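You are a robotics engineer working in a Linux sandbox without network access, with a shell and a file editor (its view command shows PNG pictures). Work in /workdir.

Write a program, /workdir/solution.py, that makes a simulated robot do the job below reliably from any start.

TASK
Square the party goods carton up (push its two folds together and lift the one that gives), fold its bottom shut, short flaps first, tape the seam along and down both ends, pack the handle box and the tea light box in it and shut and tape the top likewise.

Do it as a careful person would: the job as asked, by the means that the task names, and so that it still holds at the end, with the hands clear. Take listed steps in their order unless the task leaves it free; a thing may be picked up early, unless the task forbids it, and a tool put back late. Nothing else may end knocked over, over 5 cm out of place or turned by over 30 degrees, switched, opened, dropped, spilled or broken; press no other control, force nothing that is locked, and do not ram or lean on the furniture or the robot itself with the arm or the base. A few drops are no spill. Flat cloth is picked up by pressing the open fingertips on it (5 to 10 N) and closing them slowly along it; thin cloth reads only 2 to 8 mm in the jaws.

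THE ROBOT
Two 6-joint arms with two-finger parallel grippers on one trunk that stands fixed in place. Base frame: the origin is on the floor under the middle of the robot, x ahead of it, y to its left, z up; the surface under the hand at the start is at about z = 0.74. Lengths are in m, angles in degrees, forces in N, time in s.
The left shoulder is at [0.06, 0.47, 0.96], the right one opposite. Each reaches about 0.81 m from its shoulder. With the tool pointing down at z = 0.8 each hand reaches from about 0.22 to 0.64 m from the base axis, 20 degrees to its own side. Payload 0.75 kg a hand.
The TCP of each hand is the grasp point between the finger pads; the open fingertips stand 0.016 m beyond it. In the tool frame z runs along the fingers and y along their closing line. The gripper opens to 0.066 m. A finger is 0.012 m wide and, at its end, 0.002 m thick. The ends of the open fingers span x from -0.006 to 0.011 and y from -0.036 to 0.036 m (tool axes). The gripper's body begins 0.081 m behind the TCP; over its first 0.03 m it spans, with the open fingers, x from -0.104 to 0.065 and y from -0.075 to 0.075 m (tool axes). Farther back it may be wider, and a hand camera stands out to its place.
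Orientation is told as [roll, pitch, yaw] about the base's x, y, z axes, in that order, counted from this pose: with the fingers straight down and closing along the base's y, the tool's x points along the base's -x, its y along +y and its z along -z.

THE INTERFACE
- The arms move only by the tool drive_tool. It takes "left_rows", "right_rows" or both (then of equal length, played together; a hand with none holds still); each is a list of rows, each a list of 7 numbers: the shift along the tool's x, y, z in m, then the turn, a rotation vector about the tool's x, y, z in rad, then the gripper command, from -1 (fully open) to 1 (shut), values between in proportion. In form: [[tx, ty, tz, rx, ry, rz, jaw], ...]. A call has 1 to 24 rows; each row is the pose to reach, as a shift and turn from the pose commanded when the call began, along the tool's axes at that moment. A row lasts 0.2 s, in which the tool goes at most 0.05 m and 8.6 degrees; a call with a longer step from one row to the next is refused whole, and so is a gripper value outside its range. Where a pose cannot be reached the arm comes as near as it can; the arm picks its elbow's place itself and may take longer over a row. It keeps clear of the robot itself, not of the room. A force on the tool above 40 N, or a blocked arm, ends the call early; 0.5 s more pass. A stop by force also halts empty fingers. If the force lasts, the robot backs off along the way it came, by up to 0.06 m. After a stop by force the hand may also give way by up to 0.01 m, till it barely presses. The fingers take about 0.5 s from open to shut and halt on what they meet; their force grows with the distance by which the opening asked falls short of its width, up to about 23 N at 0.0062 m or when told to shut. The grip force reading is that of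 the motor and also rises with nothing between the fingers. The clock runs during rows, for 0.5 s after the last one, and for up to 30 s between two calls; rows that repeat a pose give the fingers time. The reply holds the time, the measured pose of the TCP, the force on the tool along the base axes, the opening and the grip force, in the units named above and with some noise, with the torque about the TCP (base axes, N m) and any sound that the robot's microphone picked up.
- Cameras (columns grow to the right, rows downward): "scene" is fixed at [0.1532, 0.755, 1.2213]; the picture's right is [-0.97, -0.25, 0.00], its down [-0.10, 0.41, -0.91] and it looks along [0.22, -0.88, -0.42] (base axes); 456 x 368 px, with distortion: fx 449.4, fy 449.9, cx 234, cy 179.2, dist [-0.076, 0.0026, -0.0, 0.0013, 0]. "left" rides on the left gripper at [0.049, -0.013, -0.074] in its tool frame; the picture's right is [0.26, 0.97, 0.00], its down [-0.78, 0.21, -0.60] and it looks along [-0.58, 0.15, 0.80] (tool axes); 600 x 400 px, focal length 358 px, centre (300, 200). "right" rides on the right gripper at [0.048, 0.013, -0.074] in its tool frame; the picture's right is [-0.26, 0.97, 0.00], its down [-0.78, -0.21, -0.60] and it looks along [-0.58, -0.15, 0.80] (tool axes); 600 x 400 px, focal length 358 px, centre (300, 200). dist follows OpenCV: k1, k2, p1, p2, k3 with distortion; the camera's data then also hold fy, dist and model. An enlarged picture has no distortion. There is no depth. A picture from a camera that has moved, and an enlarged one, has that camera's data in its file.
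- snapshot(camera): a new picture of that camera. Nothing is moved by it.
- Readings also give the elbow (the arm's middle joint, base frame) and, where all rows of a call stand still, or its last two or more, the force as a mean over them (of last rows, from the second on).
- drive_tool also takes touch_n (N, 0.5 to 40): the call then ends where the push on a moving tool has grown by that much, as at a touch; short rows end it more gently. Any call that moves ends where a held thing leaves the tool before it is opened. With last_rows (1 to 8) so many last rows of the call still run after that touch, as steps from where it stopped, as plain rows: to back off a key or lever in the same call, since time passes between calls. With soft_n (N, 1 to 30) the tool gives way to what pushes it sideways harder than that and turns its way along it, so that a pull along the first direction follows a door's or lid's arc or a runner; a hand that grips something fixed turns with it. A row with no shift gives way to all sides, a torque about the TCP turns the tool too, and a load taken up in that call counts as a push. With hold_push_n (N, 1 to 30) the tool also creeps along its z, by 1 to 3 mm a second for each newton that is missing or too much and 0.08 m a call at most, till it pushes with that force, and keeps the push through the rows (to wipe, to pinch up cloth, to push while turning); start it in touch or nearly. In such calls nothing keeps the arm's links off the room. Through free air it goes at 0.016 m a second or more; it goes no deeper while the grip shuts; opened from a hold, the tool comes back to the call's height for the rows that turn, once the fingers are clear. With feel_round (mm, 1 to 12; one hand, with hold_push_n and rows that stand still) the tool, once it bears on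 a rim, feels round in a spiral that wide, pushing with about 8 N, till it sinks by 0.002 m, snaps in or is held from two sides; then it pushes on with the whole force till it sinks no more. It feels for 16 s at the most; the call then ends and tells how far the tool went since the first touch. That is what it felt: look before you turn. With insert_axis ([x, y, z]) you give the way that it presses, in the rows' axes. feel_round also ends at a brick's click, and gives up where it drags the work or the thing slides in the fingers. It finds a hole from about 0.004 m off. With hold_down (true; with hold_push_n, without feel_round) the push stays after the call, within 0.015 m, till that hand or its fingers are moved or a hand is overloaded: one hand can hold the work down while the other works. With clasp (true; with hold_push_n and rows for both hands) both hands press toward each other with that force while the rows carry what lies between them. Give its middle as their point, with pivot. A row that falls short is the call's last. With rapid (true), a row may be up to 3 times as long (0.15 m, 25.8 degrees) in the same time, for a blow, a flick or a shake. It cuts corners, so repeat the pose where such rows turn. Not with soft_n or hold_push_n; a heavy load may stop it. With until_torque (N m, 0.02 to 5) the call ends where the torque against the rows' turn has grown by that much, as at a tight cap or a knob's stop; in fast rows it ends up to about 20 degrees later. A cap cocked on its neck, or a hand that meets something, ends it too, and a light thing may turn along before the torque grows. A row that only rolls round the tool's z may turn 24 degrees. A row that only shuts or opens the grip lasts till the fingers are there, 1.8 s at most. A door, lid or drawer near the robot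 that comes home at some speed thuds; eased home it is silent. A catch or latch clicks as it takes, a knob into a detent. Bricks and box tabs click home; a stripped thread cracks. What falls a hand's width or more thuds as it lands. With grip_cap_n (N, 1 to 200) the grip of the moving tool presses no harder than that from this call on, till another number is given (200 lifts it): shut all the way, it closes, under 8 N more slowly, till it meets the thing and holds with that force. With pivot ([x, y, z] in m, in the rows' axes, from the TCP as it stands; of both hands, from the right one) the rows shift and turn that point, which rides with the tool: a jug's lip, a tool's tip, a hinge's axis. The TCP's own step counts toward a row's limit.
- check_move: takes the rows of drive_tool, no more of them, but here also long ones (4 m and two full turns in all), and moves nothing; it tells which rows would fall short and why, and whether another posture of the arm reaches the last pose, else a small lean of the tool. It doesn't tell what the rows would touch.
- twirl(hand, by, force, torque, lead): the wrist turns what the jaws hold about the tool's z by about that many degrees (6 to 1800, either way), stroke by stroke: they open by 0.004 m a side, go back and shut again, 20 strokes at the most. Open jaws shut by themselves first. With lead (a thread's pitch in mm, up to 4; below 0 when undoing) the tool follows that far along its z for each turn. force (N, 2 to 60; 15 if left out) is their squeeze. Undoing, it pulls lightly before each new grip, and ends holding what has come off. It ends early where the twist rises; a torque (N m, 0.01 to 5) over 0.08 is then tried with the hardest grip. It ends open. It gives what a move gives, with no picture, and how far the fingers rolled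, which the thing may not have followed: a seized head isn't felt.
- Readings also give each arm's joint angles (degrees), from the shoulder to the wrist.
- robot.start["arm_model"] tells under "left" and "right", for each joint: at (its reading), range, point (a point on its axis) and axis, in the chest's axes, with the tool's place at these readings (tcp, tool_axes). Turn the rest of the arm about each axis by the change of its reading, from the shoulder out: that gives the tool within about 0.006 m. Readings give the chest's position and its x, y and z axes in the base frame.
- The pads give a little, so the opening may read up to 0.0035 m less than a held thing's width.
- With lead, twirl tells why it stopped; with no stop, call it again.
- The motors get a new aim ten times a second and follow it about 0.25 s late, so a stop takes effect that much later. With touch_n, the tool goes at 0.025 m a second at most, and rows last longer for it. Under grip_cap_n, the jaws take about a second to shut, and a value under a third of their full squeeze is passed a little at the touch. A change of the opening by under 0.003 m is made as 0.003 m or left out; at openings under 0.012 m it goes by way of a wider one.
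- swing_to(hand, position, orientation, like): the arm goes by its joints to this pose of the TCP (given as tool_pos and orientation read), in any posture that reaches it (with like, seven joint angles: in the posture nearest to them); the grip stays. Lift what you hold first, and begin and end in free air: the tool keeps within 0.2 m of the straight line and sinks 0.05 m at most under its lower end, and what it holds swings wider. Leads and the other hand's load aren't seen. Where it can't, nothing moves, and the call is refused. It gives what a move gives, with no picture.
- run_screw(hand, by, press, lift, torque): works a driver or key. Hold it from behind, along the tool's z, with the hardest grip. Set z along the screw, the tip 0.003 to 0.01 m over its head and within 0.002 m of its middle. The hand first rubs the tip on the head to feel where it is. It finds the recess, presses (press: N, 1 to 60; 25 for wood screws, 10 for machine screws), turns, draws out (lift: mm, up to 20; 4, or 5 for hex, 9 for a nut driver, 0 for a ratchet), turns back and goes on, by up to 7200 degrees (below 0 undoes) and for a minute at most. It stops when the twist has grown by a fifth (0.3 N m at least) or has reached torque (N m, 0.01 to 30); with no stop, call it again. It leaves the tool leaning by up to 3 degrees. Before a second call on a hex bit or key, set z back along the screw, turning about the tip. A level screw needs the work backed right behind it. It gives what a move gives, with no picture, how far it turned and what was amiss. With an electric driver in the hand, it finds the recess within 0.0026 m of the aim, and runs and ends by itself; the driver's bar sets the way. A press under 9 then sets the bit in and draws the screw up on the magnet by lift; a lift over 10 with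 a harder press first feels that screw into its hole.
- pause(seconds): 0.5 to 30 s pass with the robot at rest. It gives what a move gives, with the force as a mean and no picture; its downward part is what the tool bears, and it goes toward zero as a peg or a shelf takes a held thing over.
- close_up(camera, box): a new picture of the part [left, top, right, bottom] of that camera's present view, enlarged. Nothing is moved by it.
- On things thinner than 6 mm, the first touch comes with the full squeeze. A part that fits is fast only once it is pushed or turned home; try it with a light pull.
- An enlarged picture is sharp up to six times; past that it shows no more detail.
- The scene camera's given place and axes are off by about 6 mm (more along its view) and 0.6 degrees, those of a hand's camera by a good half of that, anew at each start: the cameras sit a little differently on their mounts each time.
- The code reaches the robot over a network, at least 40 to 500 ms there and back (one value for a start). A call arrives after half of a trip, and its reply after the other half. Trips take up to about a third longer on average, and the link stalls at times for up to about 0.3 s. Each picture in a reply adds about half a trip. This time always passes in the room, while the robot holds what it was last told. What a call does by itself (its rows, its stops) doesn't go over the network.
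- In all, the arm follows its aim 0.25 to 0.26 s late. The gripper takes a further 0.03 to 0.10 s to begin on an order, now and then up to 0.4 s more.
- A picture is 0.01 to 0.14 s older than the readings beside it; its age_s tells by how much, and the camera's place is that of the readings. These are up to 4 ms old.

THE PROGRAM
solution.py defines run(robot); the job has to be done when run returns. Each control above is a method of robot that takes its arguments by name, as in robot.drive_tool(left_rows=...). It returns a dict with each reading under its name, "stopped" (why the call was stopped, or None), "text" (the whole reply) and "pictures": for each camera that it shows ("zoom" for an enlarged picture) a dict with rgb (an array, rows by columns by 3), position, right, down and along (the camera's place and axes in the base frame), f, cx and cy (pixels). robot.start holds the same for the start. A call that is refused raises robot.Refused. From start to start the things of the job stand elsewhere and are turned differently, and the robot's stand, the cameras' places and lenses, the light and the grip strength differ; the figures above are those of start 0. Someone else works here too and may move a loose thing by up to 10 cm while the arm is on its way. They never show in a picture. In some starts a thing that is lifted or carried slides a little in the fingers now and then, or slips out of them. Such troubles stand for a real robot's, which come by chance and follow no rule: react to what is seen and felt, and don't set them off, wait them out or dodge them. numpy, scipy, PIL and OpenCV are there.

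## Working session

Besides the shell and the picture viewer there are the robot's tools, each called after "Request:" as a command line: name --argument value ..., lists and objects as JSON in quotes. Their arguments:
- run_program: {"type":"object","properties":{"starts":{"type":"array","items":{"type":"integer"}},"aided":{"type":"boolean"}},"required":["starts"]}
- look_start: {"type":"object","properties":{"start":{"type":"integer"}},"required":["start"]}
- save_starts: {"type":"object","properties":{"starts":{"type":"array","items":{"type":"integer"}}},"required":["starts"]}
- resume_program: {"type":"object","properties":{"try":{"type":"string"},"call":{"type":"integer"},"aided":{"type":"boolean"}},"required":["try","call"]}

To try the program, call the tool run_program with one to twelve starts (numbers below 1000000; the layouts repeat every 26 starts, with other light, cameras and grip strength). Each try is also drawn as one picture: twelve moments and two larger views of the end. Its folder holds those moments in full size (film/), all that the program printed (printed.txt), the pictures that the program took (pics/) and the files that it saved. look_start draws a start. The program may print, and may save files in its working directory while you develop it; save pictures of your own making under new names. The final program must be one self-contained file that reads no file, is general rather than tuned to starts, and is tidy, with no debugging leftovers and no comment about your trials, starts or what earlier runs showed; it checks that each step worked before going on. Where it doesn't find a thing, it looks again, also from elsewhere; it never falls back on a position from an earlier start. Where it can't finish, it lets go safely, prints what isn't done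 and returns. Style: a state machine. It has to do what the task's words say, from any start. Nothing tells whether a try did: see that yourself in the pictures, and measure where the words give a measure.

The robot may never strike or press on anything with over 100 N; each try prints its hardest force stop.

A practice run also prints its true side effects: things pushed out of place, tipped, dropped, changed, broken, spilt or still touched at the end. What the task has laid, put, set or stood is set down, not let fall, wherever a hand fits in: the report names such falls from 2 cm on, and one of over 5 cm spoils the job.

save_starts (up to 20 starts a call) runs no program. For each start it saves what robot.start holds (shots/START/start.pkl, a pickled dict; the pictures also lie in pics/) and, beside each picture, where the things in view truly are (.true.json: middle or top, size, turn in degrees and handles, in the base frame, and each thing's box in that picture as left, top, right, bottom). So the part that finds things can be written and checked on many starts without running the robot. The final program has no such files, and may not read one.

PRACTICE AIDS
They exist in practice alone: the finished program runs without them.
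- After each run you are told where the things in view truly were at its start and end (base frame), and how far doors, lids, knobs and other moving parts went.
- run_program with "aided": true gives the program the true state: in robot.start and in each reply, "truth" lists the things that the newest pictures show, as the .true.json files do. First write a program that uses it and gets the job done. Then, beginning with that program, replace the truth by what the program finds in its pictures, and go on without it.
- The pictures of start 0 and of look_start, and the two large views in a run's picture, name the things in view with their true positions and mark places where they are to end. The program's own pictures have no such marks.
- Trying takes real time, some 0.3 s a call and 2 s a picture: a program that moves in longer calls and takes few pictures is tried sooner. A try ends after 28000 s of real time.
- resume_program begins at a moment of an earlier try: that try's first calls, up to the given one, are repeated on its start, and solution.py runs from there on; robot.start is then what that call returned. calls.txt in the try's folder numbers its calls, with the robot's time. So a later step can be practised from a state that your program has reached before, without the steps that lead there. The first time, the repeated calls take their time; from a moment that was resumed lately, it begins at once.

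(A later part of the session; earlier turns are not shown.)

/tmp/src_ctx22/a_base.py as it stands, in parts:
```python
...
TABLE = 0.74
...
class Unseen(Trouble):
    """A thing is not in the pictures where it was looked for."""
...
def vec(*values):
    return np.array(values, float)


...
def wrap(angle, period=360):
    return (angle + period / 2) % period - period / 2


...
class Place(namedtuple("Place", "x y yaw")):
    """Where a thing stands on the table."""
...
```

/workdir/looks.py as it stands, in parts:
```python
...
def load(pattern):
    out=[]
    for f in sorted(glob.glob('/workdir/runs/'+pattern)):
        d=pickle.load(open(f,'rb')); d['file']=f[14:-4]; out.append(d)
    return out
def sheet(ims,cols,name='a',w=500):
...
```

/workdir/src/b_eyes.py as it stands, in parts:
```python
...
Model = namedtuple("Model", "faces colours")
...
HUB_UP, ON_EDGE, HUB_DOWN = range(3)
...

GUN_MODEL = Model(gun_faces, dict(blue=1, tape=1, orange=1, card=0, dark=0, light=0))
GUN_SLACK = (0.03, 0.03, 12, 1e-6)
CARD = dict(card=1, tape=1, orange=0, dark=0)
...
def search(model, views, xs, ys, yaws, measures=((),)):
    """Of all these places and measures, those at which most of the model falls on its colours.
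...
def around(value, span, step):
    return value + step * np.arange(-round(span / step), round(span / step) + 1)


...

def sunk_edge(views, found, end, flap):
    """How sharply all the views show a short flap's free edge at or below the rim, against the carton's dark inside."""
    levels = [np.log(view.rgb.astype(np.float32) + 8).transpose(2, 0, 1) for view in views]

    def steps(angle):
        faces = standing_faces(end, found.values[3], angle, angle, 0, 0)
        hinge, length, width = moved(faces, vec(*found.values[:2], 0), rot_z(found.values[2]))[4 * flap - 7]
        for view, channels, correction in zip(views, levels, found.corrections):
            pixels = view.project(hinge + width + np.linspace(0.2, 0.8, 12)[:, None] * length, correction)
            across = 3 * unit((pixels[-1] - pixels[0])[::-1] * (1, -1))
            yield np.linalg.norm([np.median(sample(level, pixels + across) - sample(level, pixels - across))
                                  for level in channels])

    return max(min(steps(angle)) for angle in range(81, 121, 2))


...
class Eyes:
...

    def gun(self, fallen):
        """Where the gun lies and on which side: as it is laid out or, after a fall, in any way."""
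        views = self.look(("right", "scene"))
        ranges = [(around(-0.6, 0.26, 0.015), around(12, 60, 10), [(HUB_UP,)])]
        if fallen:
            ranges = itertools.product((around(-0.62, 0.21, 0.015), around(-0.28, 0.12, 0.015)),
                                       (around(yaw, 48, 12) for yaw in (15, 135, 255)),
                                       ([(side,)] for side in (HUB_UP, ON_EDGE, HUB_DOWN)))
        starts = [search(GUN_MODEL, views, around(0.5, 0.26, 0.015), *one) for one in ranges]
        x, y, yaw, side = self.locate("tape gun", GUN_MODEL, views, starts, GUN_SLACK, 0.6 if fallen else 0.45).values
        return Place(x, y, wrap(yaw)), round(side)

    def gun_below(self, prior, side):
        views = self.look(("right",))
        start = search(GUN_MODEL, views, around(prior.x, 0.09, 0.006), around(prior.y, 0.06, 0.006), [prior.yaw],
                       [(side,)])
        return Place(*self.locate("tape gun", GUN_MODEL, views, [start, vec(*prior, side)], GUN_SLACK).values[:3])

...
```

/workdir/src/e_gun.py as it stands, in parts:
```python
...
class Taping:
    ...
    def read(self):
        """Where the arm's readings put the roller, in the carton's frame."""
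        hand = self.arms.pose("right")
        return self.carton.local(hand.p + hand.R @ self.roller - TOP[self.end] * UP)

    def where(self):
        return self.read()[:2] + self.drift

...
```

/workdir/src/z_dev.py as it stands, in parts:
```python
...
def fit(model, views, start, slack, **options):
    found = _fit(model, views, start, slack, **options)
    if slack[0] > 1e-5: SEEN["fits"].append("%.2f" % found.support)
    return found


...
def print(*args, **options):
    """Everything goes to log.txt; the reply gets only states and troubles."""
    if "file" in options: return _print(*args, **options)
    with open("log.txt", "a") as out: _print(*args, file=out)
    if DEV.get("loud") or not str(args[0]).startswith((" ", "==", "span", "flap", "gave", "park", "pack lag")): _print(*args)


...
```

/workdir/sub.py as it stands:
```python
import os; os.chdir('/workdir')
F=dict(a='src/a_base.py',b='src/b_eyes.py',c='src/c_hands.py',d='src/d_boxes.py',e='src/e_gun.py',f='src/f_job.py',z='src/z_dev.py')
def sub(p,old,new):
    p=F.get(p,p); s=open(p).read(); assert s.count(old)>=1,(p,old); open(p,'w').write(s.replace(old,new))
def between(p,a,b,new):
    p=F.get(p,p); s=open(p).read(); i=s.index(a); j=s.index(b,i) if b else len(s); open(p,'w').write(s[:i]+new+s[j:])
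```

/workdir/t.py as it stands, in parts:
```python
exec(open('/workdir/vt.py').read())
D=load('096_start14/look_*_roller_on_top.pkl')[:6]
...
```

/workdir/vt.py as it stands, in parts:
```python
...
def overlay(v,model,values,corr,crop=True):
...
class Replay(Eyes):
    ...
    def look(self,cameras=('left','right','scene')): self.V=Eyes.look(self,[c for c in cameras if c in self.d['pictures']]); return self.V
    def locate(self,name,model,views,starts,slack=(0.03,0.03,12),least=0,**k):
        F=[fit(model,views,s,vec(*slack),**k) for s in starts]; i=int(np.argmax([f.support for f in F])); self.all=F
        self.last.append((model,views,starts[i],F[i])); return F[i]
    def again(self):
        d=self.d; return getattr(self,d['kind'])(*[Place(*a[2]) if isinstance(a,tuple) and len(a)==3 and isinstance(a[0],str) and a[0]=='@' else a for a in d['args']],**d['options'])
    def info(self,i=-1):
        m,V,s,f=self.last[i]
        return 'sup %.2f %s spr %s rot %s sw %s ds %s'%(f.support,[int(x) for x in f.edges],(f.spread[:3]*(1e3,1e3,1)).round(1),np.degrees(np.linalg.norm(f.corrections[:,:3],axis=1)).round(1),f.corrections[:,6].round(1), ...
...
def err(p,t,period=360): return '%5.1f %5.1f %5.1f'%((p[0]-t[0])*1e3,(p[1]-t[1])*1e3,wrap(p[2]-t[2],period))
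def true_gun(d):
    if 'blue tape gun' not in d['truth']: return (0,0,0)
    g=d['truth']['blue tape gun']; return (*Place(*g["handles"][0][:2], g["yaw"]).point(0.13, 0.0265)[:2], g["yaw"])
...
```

```bash
cd /workdir && for s in 0 3 5 17; do echo "#### $s"; grep -v "^   left\|^   right\|^==" runs/148_start$s/log.txt | cut -c1-130; done
```

```text
#### 0
   [3] gun side 0 (405 -620 12.9) sup 0.70
   [6] gun side 0 (406 -627 12.7) sup 0.74
   [9] gun_below (414 -619 9.5)err(6 1 -3.5) tilt 0 sup 0.93 0.93
   !! ('stopped in row 12 (right hand): the held thing left the tool',) [('experiment', 2522), ('drive', 315)]
dropped 0
   [30] gun side 1 (471 -698 105.4) sup 0.30 0.57 0.67
   [33] gun UNSEEN sup 0.40 0.47 0.57
   [36] gun UNSEEN sup 0.35 0.35 0.64
   [39] gun UNSEEN sup 0.29 0.33 0.43
   [45] gun UNSEEN sup 0.37 0.45 0.50
   [48] gun UNSEEN sup 0.48 0.52 0.53
   [51] gun UNSEEN sup 0.31 0.33 0.46
   [54] gun side 1 (503 -710 102.1)err(10 -75 -38.9) tilt 90 sup 0.52 0.60 0.76
   [57] gun UNSEEN sup 0.34 0.41 0.47
   [60] gun UNSEEN sup 0.37 0.53 0.63
   [63] gun UNSEEN sup 0.33 0.35 0.44
   [69] gun UNSEEN sup 0.35 0.38 0.47
   [72] gun UNSEEN sup 0.50 0.51 0.60
   [75] gun UNSEEN sup 0.31 0.31 0.44
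   [78] gun UNSEEN sup 0.60 0.72 0.75
   [81] gun UNSEEN sup 0.39 0.56 0.58
   [84] gun UNSEEN sup 0.60 0.73 0.76
   [88] gun UNSEEN sup 0.30 0.54 0.60
   [91] gun side 1 (483 -661 106.2) sup 0.40 0.56 0.61
   [94] gun UNSEEN sup 0.39 0.40 0.44
   [97] gun UNSEEN sup 0.34 0.37 0.63
   [100] gun UNSEEN sup 0.28 0.39 0.43
   [106] gun UNSEEN sup 0.51 0.52 0.55
   [109] gun side 1 (525 -673 107.4) sup 0.36 0.44 0.61
   [115] gun side 1 (617 -815 -75.0)err(68 -200 154.0) tilt 90 sup 0.38 0.48 0.62
   [118] gun side 1 (550 -616 118.9)err(0 -1 -12.1) tilt 90 sup 0.38 0.40 0.71
   [124] gun UNSEEN sup 0.28 0.31 0.31
   [127] gun UNSEEN sup 0.32 0.36 0.53
   [130] gun UNSEEN sup 0.38 0.38 0.51
   [133] gun UNSEEN sup 0.37 0.44 0.44
   [136] gun UNSEEN sup 0.48 0.48 0.50
   [139] gun UNSEEN sup 0.47 0.65 0.72
   [143] gun UNSEEN sup 0.33 0.34 0.36
   [146] gun UNSEEN sup 0.35 0.39 0.53
   [149] gun UNSEEN sup 0.31 0.34 0.36
   [152] gun UNSEEN sup 0.44 0.45 0.52
   [155] gun UNSEEN sup 0.47 0.48 0.68
   [158] gun UNSEEN sup 0.38 0.45 0.46
check_gun_home: the tape gun is not seen
   [164] gun UNSEEN sup 0.25 0.34 0.35
   [167] gun UNSEEN sup 0.29 0.40 0.56
   [170] gun UNSEEN sup 0.40 0.43 0.51
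   [173] gun UNSEEN sup 0.40 0.46 0.47
   [176] gun UNSEEN sup 0.44 0.46 0.53
   [179] gun UNSEEN sup 0.64 0.69 0.70
   [183] gun UNSEEN sup 0.31 0.32 0.36
   [186] gun UNSEEN sup 0.33 0.40 0.54
   [189] gun UNSEEN sup 0.33 0.34 0.36
   [192] gun UNSEEN sup 0.44 0.48 0.52
   [195] gun UNSEEN sup 0.47 0.49 0.49
   [198] gun UNSEEN sup 0.38 0.46 0.51
check_gun_home: the tape gun is not seen
trial 0 check_gun_home fetches 5 home (414 -619 9.5) now (550 -616 118.9)
#### 3
   [3] gun side 0 (569 -640 30.6) sup 0.71
   [6] gun side 0 (570 -641 30.9) sup 0.70
   [11] gun_below (578 -642 31.6)err(5 8 0.6) tilt 0 sup 0.94 0.95
dropped 1
   [34] gun side 1 (430 -588 111.3)err(25 14 0.3) tilt 90 sup 0.39 0.54 0.88
   [37] gun side 1 (429 -586 111.2)err(24 16 0.2) tilt 90 sup 0.42 0.47 0.84
   [43] gun side 0 (512 -567 83.0) sup 0.51 0.89 0.89
   [48] gun_below UNSEEN sup 0.45 0.44
fetch_gun: the tape gun is not seen
   [57] gun side 0 (511 -569 82.8)err(-8 -4 -0.2) tilt 3 sup 0.48 0.50 0.92
   [62] gun_below (515 -573 83.6)err(-5 -8 0.6) tilt 3 sup 0.52 0.57
   [73] gun side 0 (584 -629 35.8)err(-5 12 0.8) tilt 0 sup 0.44 0.47 0.71
trial 0 check_tape fetches 3 home (578 -642 31.6) now (584 -629 35.8)
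   [76] gun side 0 (585 -630 35.8) sup 0.71
   [81] gun_below (593 -631 36.4)err(3 10 1.4) tilt 0 sup 0.95 0.95
dropped 0
   [103] gun side 2 (281 -749 141.2) sup 0.40 0.62 0.87
   [106] gun side 2 (283 -753 141.8)err(8 -6 1.8) tilt 176 sup 0.43 0.60 0.87
   [112] gun_below (265 -739 141.8)err(-9 8 1.8) tilt 176 sup 0.92 0.92
   [116] gun_below (264 -738 141.9)err(-10 9 1.9) tilt 176 sup 0.92 0.92
   !! ('the tape gun is not in the hand',) [('experiment', 2541), ('fetch_gun', 2225), ('slide', 1654), ('grip_handle', 1608), ('c
fetch_gun: the tape gun is not in the hand
   [129] gun side 2 (274 -745 137.8)err(3 1 0.8) tilt 176 sup 0.51 0.60 0.87
   [135] gun_below (274 -749 138.7)err(2 -3 1.7) tilt 176 sup 0.89 0.89
   [146] gun side 2 (430 -555 155.3)err(13 3 1.3) tilt 176 sup 0.37 0.52 0.84
   [152] gun_below (407 -558 155.8)err(-10 -1 1.8) tilt 176 sup 0.93 0.93
   [156] gun_below (402 -554 155.5)err(-15 4 1.5) tilt 176 sup 0.94 0.94
   [167] gun side 2 (442 -543 -147.0)err(7 9 4.0) tilt 176 sup 0.37 0.41 0.79
   [172] gun_below (433 -561 210.6)err(-2 -9 1.6) tilt 176 sup 0.88 0.88
   [178] gun_below (428 -561 210.0)err(-7 -9 1.0) tilt 176 sup 0.89 0.89
   [192] gun side 0 (412 -559 28.6) sup 0.40 0.40 0.72
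   [195] gun_below (413 -571 28.9)err(-1 -1 0.9) tilt 0 sup 0.83 0.83
   [205] gun side 0 (574 -635 32.6)err(-4 11 0.6) tilt 0 sup 0.45 0.47 0.71
trial 1 check_tape fetches 5 home (578 -642 31.6) now (574 -635 32.6)
   [208] gun side 0 (575 -635 32.5) sup 0.70
   [214] gun_below (583 -636 33.1)err(5 9 1.1) tilt 0 sup 0.95 0.95
dropped 1
   [235] gun side 1 (473 -659 109.2)err(26 16 1.2) tilt 90 sup 0.41 0.57 0.91
   [241] gun side 0 (586 -634 81.7) sup 0.57 0.94 0.94
   [244] gun side 0 (591 -637 81.2)err(-0 4 0.2) tilt 0 sup 0.52 0.91 0.93
   [248] gun_below (588 -645 82.1)err(-3 -5 1.1) tilt 0 sup 0.79 0.79
   [260] gun side 0 (580 -631 35.1)err(-5 11 1.1) tilt 0 sup 0.45 0.46 0.71
trial 2 check_tape fetches 2 home (578 -642 31.6) now (580 -631 35.1)
#### 5
   [3] gun side 0 (446 -675 9.1) sup 0.74
   [6] gun side 0 (442 -675 9.4) sup 0.82
   [12] gun_below (431 -671 9.9)err(-1 8 2.9) tilt 0 sup 0.93 0.93
dropped 3
   [38] gun UNSEEN sup 0.39 0.43 0.45
   [41] gun UNSEEN sup 0.31 0.46 0.59
   [44] gun side 1 (376 -494 -22.7)err(-12 -15 -1.7) tilt 88 sup 0.59 0.65 0.78
   [47] gun side 1 (279 -340 63.1)err(-108 139 84.1) tilt 88 sup 0.37 0.48 0.63
   [55] gun UNSEEN sup 0.36 0.36 0.50
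   [58] gun UNSEEN sup 0.37 0.45 0.51
   [61] gun UNSEEN sup 0.41 0.58 0.59
   [64] gun UNSEEN sup 0.24 0.45 0.53
   [67] gun side 1 (386 -502 -23.5)err(-2 -23 -2.5) tilt 88 sup 0.53 0.55 0.62
   [70] gun UNSEEN sup 0.35 0.41 0.58
   [73] gun UNSEEN sup 0.46 0.46 0.54
   [76] gun UNSEEN sup 0.32 0.43 0.51
   [82] gun side 0 (334 -548 -42.6) sup 0.39 0.45 0.63
   [89] gun_below (348 -588 -40.6)err(2 10 3.4) tilt 0 sup 0.87 0.87
   [95] gun_below (346 -593 -40.8)err(0 5 3.2) tilt 0 sup 0.80 0.81
   [106] gun side 0 (439 -659 10.4) sup 0.55 0.57 0.82
trial 0 check_tape fetches 3 home (431 -671 9.9) now (439 -659 10.4)
   [109] gun side 0 (438 -660 9.5) sup 0.81
   [115] gun_below (438 -657 11.2)err(1 10 3.2) tilt 0 sup 0.93 0.93
dropped 2
   [138] gun side 0 (393 -561 47.7)err(2 10 2.7) tilt 0 sup 0.55 0.59 0.88
   [141] gun side 0 (403 -560 47.4)err(12 11 2.4) tilt 0 sup 0.57 0.58 0.90
   [144] gun_below (391 -575 47.6)err(-0 -4 2.6) tilt 0 sup 0.60 0.59
   [148] gun_below (391 -573 47.4)err(0 -2 2.4) tilt 0 sup 0.64 0.62
   [158] gun side 0 (439 -663 11.0) sup 0.56 0.57 0.81
trial 1 check_tape fetches 1 home (431 -671 9.9) now (439 -663 11.0)
   [161] gun side 0 (438 -662 10.9) sup 0.81
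   [166] gun_below (439 -662 12.1)err(3 8 3.1) tilt 0 sup 0.95 0.93
   !! ('stopped in row 13 (right hand): the held thing left the tool',) [('experiment', 2524), ('drive', 315)]
dropped 1
   [186] gun side 1 (500 -548 164.0)err(12 24 1.0) tilt 90 sup 0.45 0.46 0.95
   [189] gun side 1 (498 -541 163.8)err(10 30 0.8) tilt 90 sup 0.45 0.56 0.93
   [195] gun side 0 (523 -435 142.0)err(-6 36 1.0) tilt 6 sup 0.42 0.46 0.68
   [198] gun side 0 (533 -421 141.3) sup 0.47 0.48 0.76
   [204] gun_below UNSEEN sup 0.08 0.00
fetch_gun: the tape gun is not seen
   [214] gun side 0 (536 -426 141.1) sup 0.37 0.45 0.71
   [220] gun_below UNSEEN sup 0.21 0.00
fetch_gun: the tape gun is not seen
trial 2 check_gun_home fetches 3 home (431 -671 9.9) now (536 -426 141.1)
#### 17
   [3] gun side 0 (438 -485 10.4)err(-0 0 0.4) tilt 0 sup 0.73
   [6] gun side 0 (440 -486 10.6) sup 0.84
   [10] gun_below (443 -483 7.0)err(5 3 -3.0) tilt 0 sup 0.93 0.93
dropped 0
   [33] gun side 1 (452 -573 131.0) sup 0.46 0.49 0.79
   [39] gun side 0 (545 -509 105.4)err(-0 1 0.4) tilt 0 sup 0.51 0.52 0.93
   [42] gun side 0 (552 -509 105.9)err(6 1 0.9) tilt 0 sup 0.46 0.49 0.94
   [49] gun_below (551 -506 102.6)err(5 4 -2.4) tilt 0 sup 0.71 0.72
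   [60] gun side 0 (436 -476 12.1) sup 0.51 0.62 0.78
trial 0 check_tape fetches 2 home (443 -483 7.0) now (436 -476 12.1)
   [63] gun side 0 (435 -481 12.2) sup 0.80
   [66] gun_below (438 -475 8.5)err(5 4 -2.5) tilt 0 sup 0.93 0.93
   !! ('stopped in row 12 (right hand): the held thing left the tool',) [('experiment', 2524), ('drive', 315)]
dropped 1
   [86] gun side 1 (528 -574 137.5) sup 0.40 0.46 0.79
   [89] gun side 1 (506 -590 136.7)err(4 17 -1.3) tilt 90 sup 0.32 0.57 0.68
   [95] gun side 0 (604 -511 118.1)err(1 -0 1.1) tilt 0 sup 0.53 0.56 0.92
   [98] gun side 0 (605 -514 118.1)err(3 -2 1.1) tilt 0 sup 0.50 0.50 0.91
   [103] gun_below (605 -509 115.0)err(3 2 -2.0) tilt 0 sup 0.73 0.73
   [115] gun side 0 (442 -475 12.2)err(3 0 0.2) tilt 0 sup 0.62 0.63 0.80
trial 1 check_tape fetches 2 home (443 -483 7.0) now (442 -475 12.2)
   [118] gun side 0 (442 -479 12.3) sup 0.81
   [123] gun_below (445 -474 8.5)err(7 1 -3.5) tilt 0 sup 0.93 0.93
   !! ('stopped in row 20 (right hand): the held thing left the tool',) [('experiment', 2524), ('drive', 315)]
dropped 1
   [143] gun side 1 (416 -441 106.2)err(13 42 2.2) tilt 90 sup 0.69 0.75 0.76
   [149] gun side 1 (482 -477 38.6) sup 0.41 0.50 0.75
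   [157] gun side 0 (550 -575 -11.8) sup 0.52 0.56 0.84
   [160] gun side 0 (548 -576 -11.7) sup 0.53 0.59 0.91
   [163] gun_below (543 -587 -15.4)err(-3 -5 -3.4) tilt 0 sup 0.80 0.80
   [172] gun side 0 (450 -480 9.4) sup 0.50 0.62 0.85
trial 2 check_tape fetches 3 home (443 -483 7.0) now (450 -480 9.4)
```

```bash
cd /workdir && cat > /tmp/p2.py <<'E'
import sys; sys.path.insert(0,'/workdir')
exec(open('/workdir/vt.py').read())
import io,contextlib
ims=[]
for a in sys.argv[1:]:
    run,call=a.split('@')
    for d in load('%s*/look_%03d_*.pkl'%(run,int(call))):
        r=Replay(d)
        try:
            with contextlib.redirect_stdout(io.StringIO()): out=r.again()
        except Exception as e: out=repr(e)
        g=d['truth'].get('blue tape gun',{})
        print(d['file'],r.info(),out,g.get('centre'),g.get('handles'),g.get('yaw'),g.get('tilt'))
        m,V,s,f=r.last[-1]
        ims+=[(overlay(v,m,f.values,c,crop=False),d['file']) for v,c in zip(V,f.corrections)]
sheet(ims,4,w=480)
E
python3 /tmp/p2.py 148_start0@33 148_start0@54 148_start5@38 148_start5@47 148_start5@204 148_start3@48 148_start5@144 148_start17@49
```

```text
148_start0/look_033_gun sup 0.57 [6, 136] spr [12.1 20.6  1. ] rot [2.8 0.5] sw [-0.   2.1] ds [13. -4. 10.] (Place(x=np.float64(0.48267218002420564), y=np.float64(-0.834260734397115), yaw=np.float64(-82.75408677805785)), 1) [0.518, -0.646, 0.789] [[0.592, -0.702, 0.772]] 143.0 90
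148_start0/look_054_gun sup 0.76 [0, 163] spr [12.7 11.7  1.6] rot [0.  0.4] sw [0.  0.3] ds [-12.  15.   3.] (Place(x=np.float64(0.5028289526000254), y=np.float64(-0.7104681257971602), yaw=np.float64(102.08162440828903)), 1) [0.538, -0.638, 0.789] [[0.611, -0.697, 0.772]] 141.0 90
148_start5/look_038_gun sup 0.45 [8, 50] spr [11.6 14.6  3.8] rot [7.9 1.1] sw [-0.   2.4] ds [-19. -12. -10.] (Place(x=np.float64(0.3306712671636923), y=np.float64(-0.3667749219551627), yaw=np.float64(53.17819337211981)), 1) [0.344, -0.49, 0.797] [[0.257, -0.457, 0.778]] -21.0 88
148_start5/look_047_gun sup 0.63 [30, 71] spr [8.6 6.6 2.5] rot [4.7 0.3] sw [0.7 1.5] ds [-26.  -0.   0.] (Place(x=np.float64(0.27940535453034915), y=np.float64(-0.3401712560007272), yaw=np.float64(63.07656361308787)), 1) [0.344, -0.49, 0.797] [[0.257, -0.457, 0.778]] -21.0 88
148_start5/look_204_gun_below sup 0.08 [2] spr [5.8 7.5 2.9] rot [7.2] sw [0.6] ds [33.  0. -9.] Place(x=np.float64(0.506154041095229), y=np.float64(-0.42045801756839746), yaw=np.float64(132.7086552112887)) [0.564, -0.488, 0.774] [[0.647, -0.533, 0.764]] 141.0 6
148_start3/look_048_gun_below sup 0.45 [38] spr [6.8 5.4 2.9] rot [5.6] sw [0.5] ds [-11. -37.   0.] Place(x=np.float64(0.5135574506718797), y=np.float64(-0.5735867806178094), yaw=np.float64(83.07929934201121)) [0.524, -0.602, 0.771] [[0.53, -0.697, 0.766]] 83.0 3
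148_start5/look_144_gun_below sup 0.60 [58] spr [6.6 5.6 2.9] rot [4.7] sw [0.3] ds [-12. -20.   0.] Place(x=np.float64(0.39108767523171994), y=np.float64(-0.5748609170748314), yaw=np.float64(47.62669847118793)) [0.373, -0.604, 0.769] [[0.318, -0.682, 0.769]] 45.0 0
148_start17/look_049_gun_below sup 0.72 [57] spr [6.7 5.5 2.9] rot [1.8] sw [0.5] ds [-1.  3. -3.] Place(x=np.float64(0.5506969606256018), y=np.float64(-0.506238043599743), yaw=np.float64(102.60504491372323)) [0.564, -0.543, 0.769] [[0.605, -0.629, 0.769]] 105.0 0
```

View /workdir/view/a.png

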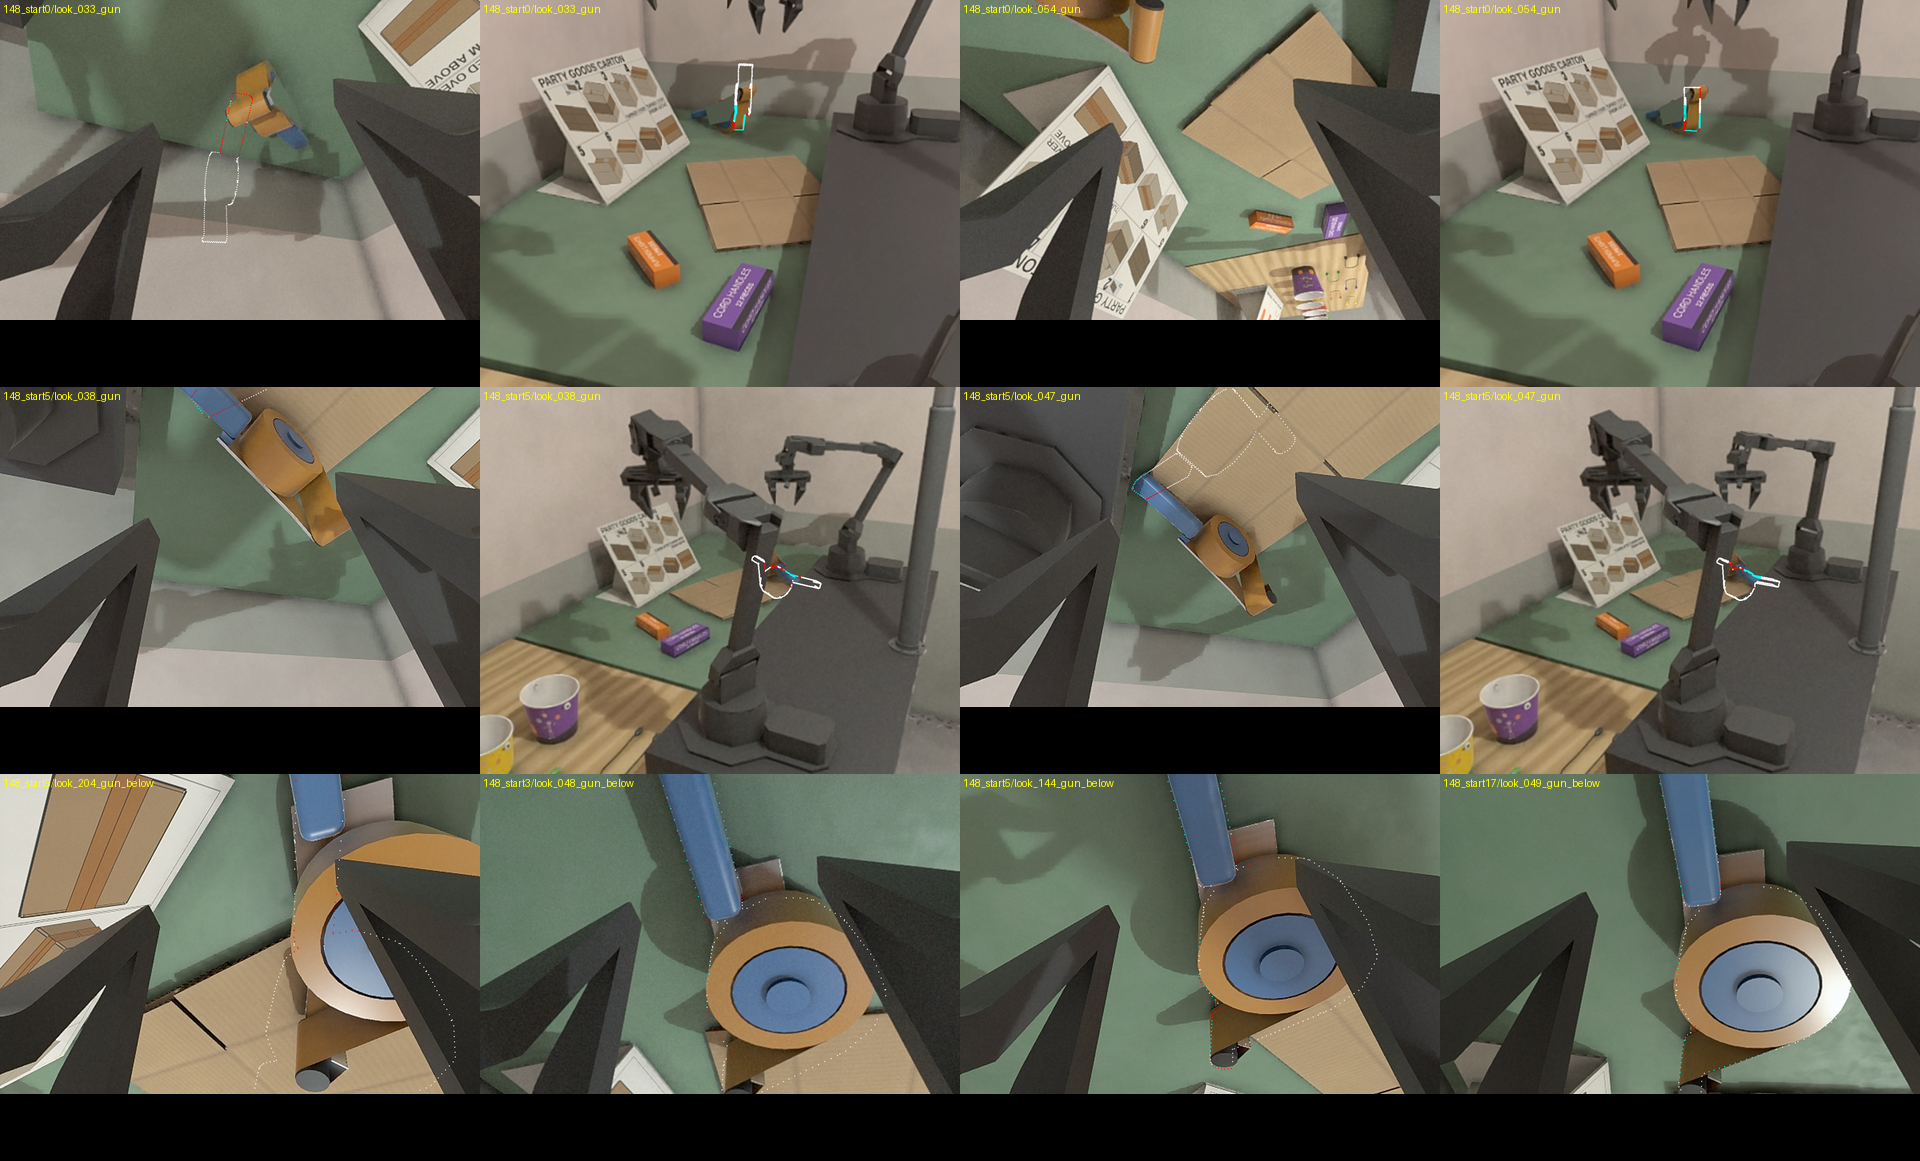

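```bash
cd /workdir && python3 - <<'E'
from sub import *
between('b','    def gun(self, fallen):','    def gun_below','''    def gun(self, fallen):
        """Where the gun lies and on which side: as it is laid out or, after a fall, in any way."""
        views = self.look(("right", "scene"))
        if fallen:
            view, (x, y) = blue_on_table(views)
            starts = [search(FALLEN_GUN, [view], around(x, 0.15, 0.0125), around(y, 0.15, 0.0125), around(yaw, 40, 10),
                             [(side,)]) for yaw in (0, 90, 180, 270) for side in (HUB_UP, ON_EDGE, HUB_DOWN)]
            starts = [max((fit(FALLEN_GUN, [view], start, vec(*GUN_SLACK)) for start in starts),
                          key=lambda one: one.support * sum(one.edges) ** 0.5).values]
        else:
            starts = [search(GUN_MODEL, views, around(0.5, 0.26, 0.015), around(-0.6, 0.26, 0.015), around(12, 60, 10),
                             [(HUB_UP,)])]
        x, y, yaw, side = self.locate("tape gun", GUN_MODEL, views, starts, GUN_SLACK, 0.45).values
        return Place(x, y, wrap(yaw)), round(side)

''')
sub('b','GUN_SLACK = (','FALLEN_GUN = Model(gun_faces, dict(blue=1, tape=1, orange=1, card=0.4, dark=0))\nGUN_SLACK = (')
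sub('b','card=0, dark=0, light=0))','card=0, dark=0))')
sub('b','''def sunk_edge(''','''def blue_on_table(views):
    """The first of the views that shows the gun's blue over the right half of the table, and about where."""
    for view in views:
        position, rays = view.rays(np.argwhere(view.shares["blue"] > 0.6)[:, ::-1].astype(float))
        depths = (TABLE + 0.04 - position[2]) / np.minimum(rays[:, 2], -1e-3)
        points = (position + depths[:, None] * rays)[:, :2]
        near = np.all(np.abs(points - (0.47, -0.5)) < (0.35, 0.48), axis=1)
        if np.sum(depths[near] ** 2) / view.focal.prod() > 0.0008:
            return view, np.median(points[near], axis=0)
    raise Unseen("the tape gun is not seen")


def sunk_edge(''')
E
cat > /tmp/g.py <<'E'
import sys; sys.path.insert(0,'/workdir')
exec(open('/workdir/vt.py').read())
import io,contextlib,re,os
if os.environ.get('X'): exec(os.environ['X'])
for d in [d for a in sys.argv[1:] for d in load(a)]:
    if d['call']<20: continue
    r=Replay(d); t=time.time(); g=d['truth'].get('blue tape gun') if 'blue tape gun' in d['fresh'] else None
    if not g: continue
    try:
        out,side=r.gun(1) if d['kind']=='gun' else (r.gun_below(Place(*d['args'][0][2]),d['args'][1] if len(d['args'])>1 else 0),-1)
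        f=r.last[-1][3]; e=err(out,true_gun(d)); ts=round(g['tilt']/90)
        bad=(side>=0 and side!=ts) or abs(wrap(out[2]-g['yaw']))>10 or np.hypot(*(vec(*out[:2])-true_gun(d)[:2]))>0.06
        out='%s side %d/%d %.2f %s spr %.0f %s'%(e,side,ts,f.support,[int(x) for x in f.edges],f.spread[:2].max()*1e3,'BAD' if bad else '')
    except Exception as e: out=repr(e)
    print(d['file'][4:].replace('start','').replace('look_',''),out,'%.0fs'%(time.time()-t),flush=True)
E
(python3 /tmp/g.py '148_start0/look_0*_gun.pkl' '148_start0/look_1[01]*_gun.pkl' '148_start3/look_*_gun.pkl' '140_start*/look_*_gun.pkl' > /tmp/g1.txt &  python3 /tmp/g.py '148_start5/look_*_gun.pkl' '148_start17/look_*_gun.pkl' > /tmp/g2.txt; wait); cat /tmp/g1.txt /tmp/g2.txt
```

```text
0/033_gun  11.1  20.5  -0.1 side 1/1 0.70 [181, 153] spr 7  3s
0/036_gun  13.2  28.6  -0.9 side 1/1 0.72 [229, 146] spr 9  3s
0/039_gun  10.3  19.0  -0.6 side 1/1 0.70 [174, 149] spr 7  3s
0/045_gun  11.8  18.0   0.3 side 1/1 0.70 [182, 151] spr 7  3s
0/048_gun  12.5  22.0  -0.1 side 1/1 0.72 [216, 154] spr 9  3s
0/051_gun  13.6  23.3   0.0 side 1/1 0.69 [148, 149] spr 7  3s
0/054_gun  27.2 -188.8 137.6 side 1/1 0.76 [0, 135] spr 24 BAD 2s
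0/057_gun  12.8  20.5   0.3 side 1/1 0.73 [200, 151] spr 7  3s
0/060_gun  14.8  25.6  -0.3 side 1/1 0.74 [243, 147] spr 8  3s
0/063_gun  12.9  22.6   0.1 side 1/1 0.68 [138, 150] spr 7  3s
0/069_gun  13.2  19.9  -0.5 side 1/1 0.73 [206, 156] spr 7  3s
0/072_gun  14.2  25.8  -1.1 side 1/1 0.74 [239, 153] spr 8  3s
0/075_gun  14.6  21.8  -0.8 side 1/1 0.69 [148, 156] spr 7  3s
0/078_gun   5.3 -66.3 -40.0 side 1/1 0.70 [0, 157] spr 11 BAD 2s
0/081_gun   8.6  23.2  -0.5 side 1/1 0.62 [50, 157] spr 8  3s
0/084_gun  27.9 -187.7 137.2 side 1/1 0.76 [0, 138] spr 24 BAD 2s
0/088_gun   9.9  20.9  -0.6 side 1/1 0.70 [168, 155] spr 8  3s
0/094_gun  11.1  18.8  -0.4 side 1/1 0.72 [182, 151] spr 7  3s
0/100_gun  13.1  19.5  -0.8 side 1/1 0.70 [158, 153] spr 8  3s
0/106_gun  13.9  15.5   0.5 side 1/1 0.71 [164, 125] spr 8  3s
0/115_gun  14.7  11.5  -1.1 side 1/1 0.75 [222, 87] spr 8  3s
0/118_gun  15.3  14.8  -1.1 side 1/1 0.69 [177, 90] spr 6  3s
3/034_gun  24.8  13.5   0.3 side 1/1 0.88 [148, 84] spr 6  3s
3/037_gun  24.3  15.9   0.3 side 1/1 0.84 [325, 83] spr 8  3s
3/057_gun  -6.0  -6.6  -0.3 side 0/0 0.91 [173, 123] spr 8  3s
3/073_gun  -2.1   9.7   0.8 side 0/0 0.71 [180, 123] spr 8  3s
3/106_gun   6.2  -6.9   1.7 side 2/2 0.76 [134, 50] spr 8  3s
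3/129_gun   2.0   0.5   0.7 side 2/2 0.74 [104, 54] spr 9  3s
3/146_gun  13.0   1.4   1.5 side 2/2 0.73 [105, 96] spr 8  3s
3/167_gun   7.8   9.3   4.1 side 2/2 0.77 [126, 183] spr 9  3s
3/205_gun  -1.4   8.9   0.7 side 0/0 0.70 [171, 126] spr 8  3s
3/235_gun  25.0  15.2   1.1 side 1/1 0.92 [150, 68] spr 8  3s
3/244_gun   2.6   3.6   0.4 side 0/0 0.91 [178, 121] spr 8  3s
3/260_gun  -2.7   9.3   1.2 side 0/0 0.71 [180, 123] spr 8  3s
0/031_gun  11.5 -12.9   0.4 side 1/1 0.86 [180, 174] spr 8  3s
4/032_gun  -4.6  16.2  -0.2 side 0/0 0.90 [185, 94] spr 8  3s
5/028_gun  -8.9   1.8   4.0 side 0/0 0.73 [119, 89] spr 10  3s
7/029_gun  15.6   8.8   0.1 side 1/1 0.84 [167, 163] spr 8  2s
5/038_gun -45.5 -19.6   9.6 side 1/1 0.35 [34, 15] spr 9  3s
5/041_gun -38.5   7.2   7.7 side 1/1 0.46 [57, 17] spr 11  3s
5/044_gun -122.3 126.5  78.4 side 1/1 0.64 [0, 63] spr 22 BAD 2s
5/047_gun -22.8 -25.2   3.5 side 1/1 0.43 [79, 17] spr 11  3s
5/061_gun -18.8 -22.9   3.7 side 1/1 0.50 [90, 15] spr 9  3s
5/064_gun -96.2  91.5  71.1 side 1/1 0.55 [0, 55] spr 13 BAD 3s
5/067_gun -115.8 117.1  92.1 side 1/1 0.53 [0, 59] spr 13 BAD 3s
5/070_gun  31.7 -43.8 -36.3 side 1/1 0.41 [66, 0] spr 17 BAD 3s
5/076_gun -47.3 -21.2   7.8 side 1/1 0.40 [49, 18] spr 9  3s
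5/138_gun   1.2  10.1   2.7 side 0/0 0.88 [183, 148] spr 10  3s
5/141_gun  11.4  10.4   2.3 side 0/0 0.88 [192, 137] spr 9  3s
5/186_gun  12.4  29.5   1.4 side 1/1 0.95 [78, 114] spr 10  2s
5/189_gun  10.9  35.9   0.9 side 1/1 0.93 [208, 104] spr 10  3s
5/195_gun  -6.6  38.4   0.8 side 0/0 0.68 [126, 102] spr 9  3s
17/039_gun  -1.4   1.1   0.3 side 0/0 0.93 [195, 186] spr 7  3s
17/042_gun   3.8   0.6   0.7 side 0/0 0.93 [171, 36] spr 7  3s
17/089_gun   3.6  16.7  -1.3 side 1/1 0.67 [89, 0] spr 9  3s
17/095_gun   0.4  -0.3   1.1 side 0/0 0.91 [189, 220] spr 6  3s
17/098_gun   1.3  -4.0   1.1 side 0/0 0.92 [264, 74] spr 7  3s
17/115_gun   2.1  -0.4   0.1 side 0/0 0.80 [170, 69] spr 7  3s
17/143_gun  10.9  39.1   2.1 side 1/1 0.75 [132, 112] spr 8  3s
```

```bash
cd /workdir && wc -l src/*.py && ls runs | tail -30
```

```text
   376 src/a_base.py
   580 src/b_eyes.py
   374 src/c_hands.py
   201 src/d_boxes.py
   381 src/e_gun.py
   426 src/f_job.py
   181 src/z_dev.py
    37 src/zz_exp.py
  2556 total
140_start0
140_start1
140_start2
140_start4
140_start5
140_start6
140_start7
140_start8
141_start120
142_start120
143_start105
144_start105
145_start130
145_start132
145_start133
145_start134
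145_start135
145_start136
145_start139
145_start140
145_start141
145_start142
145_start145
145_start147
146_start140
147_start140
148_start0
148_start17
148_start3
148_start5
```

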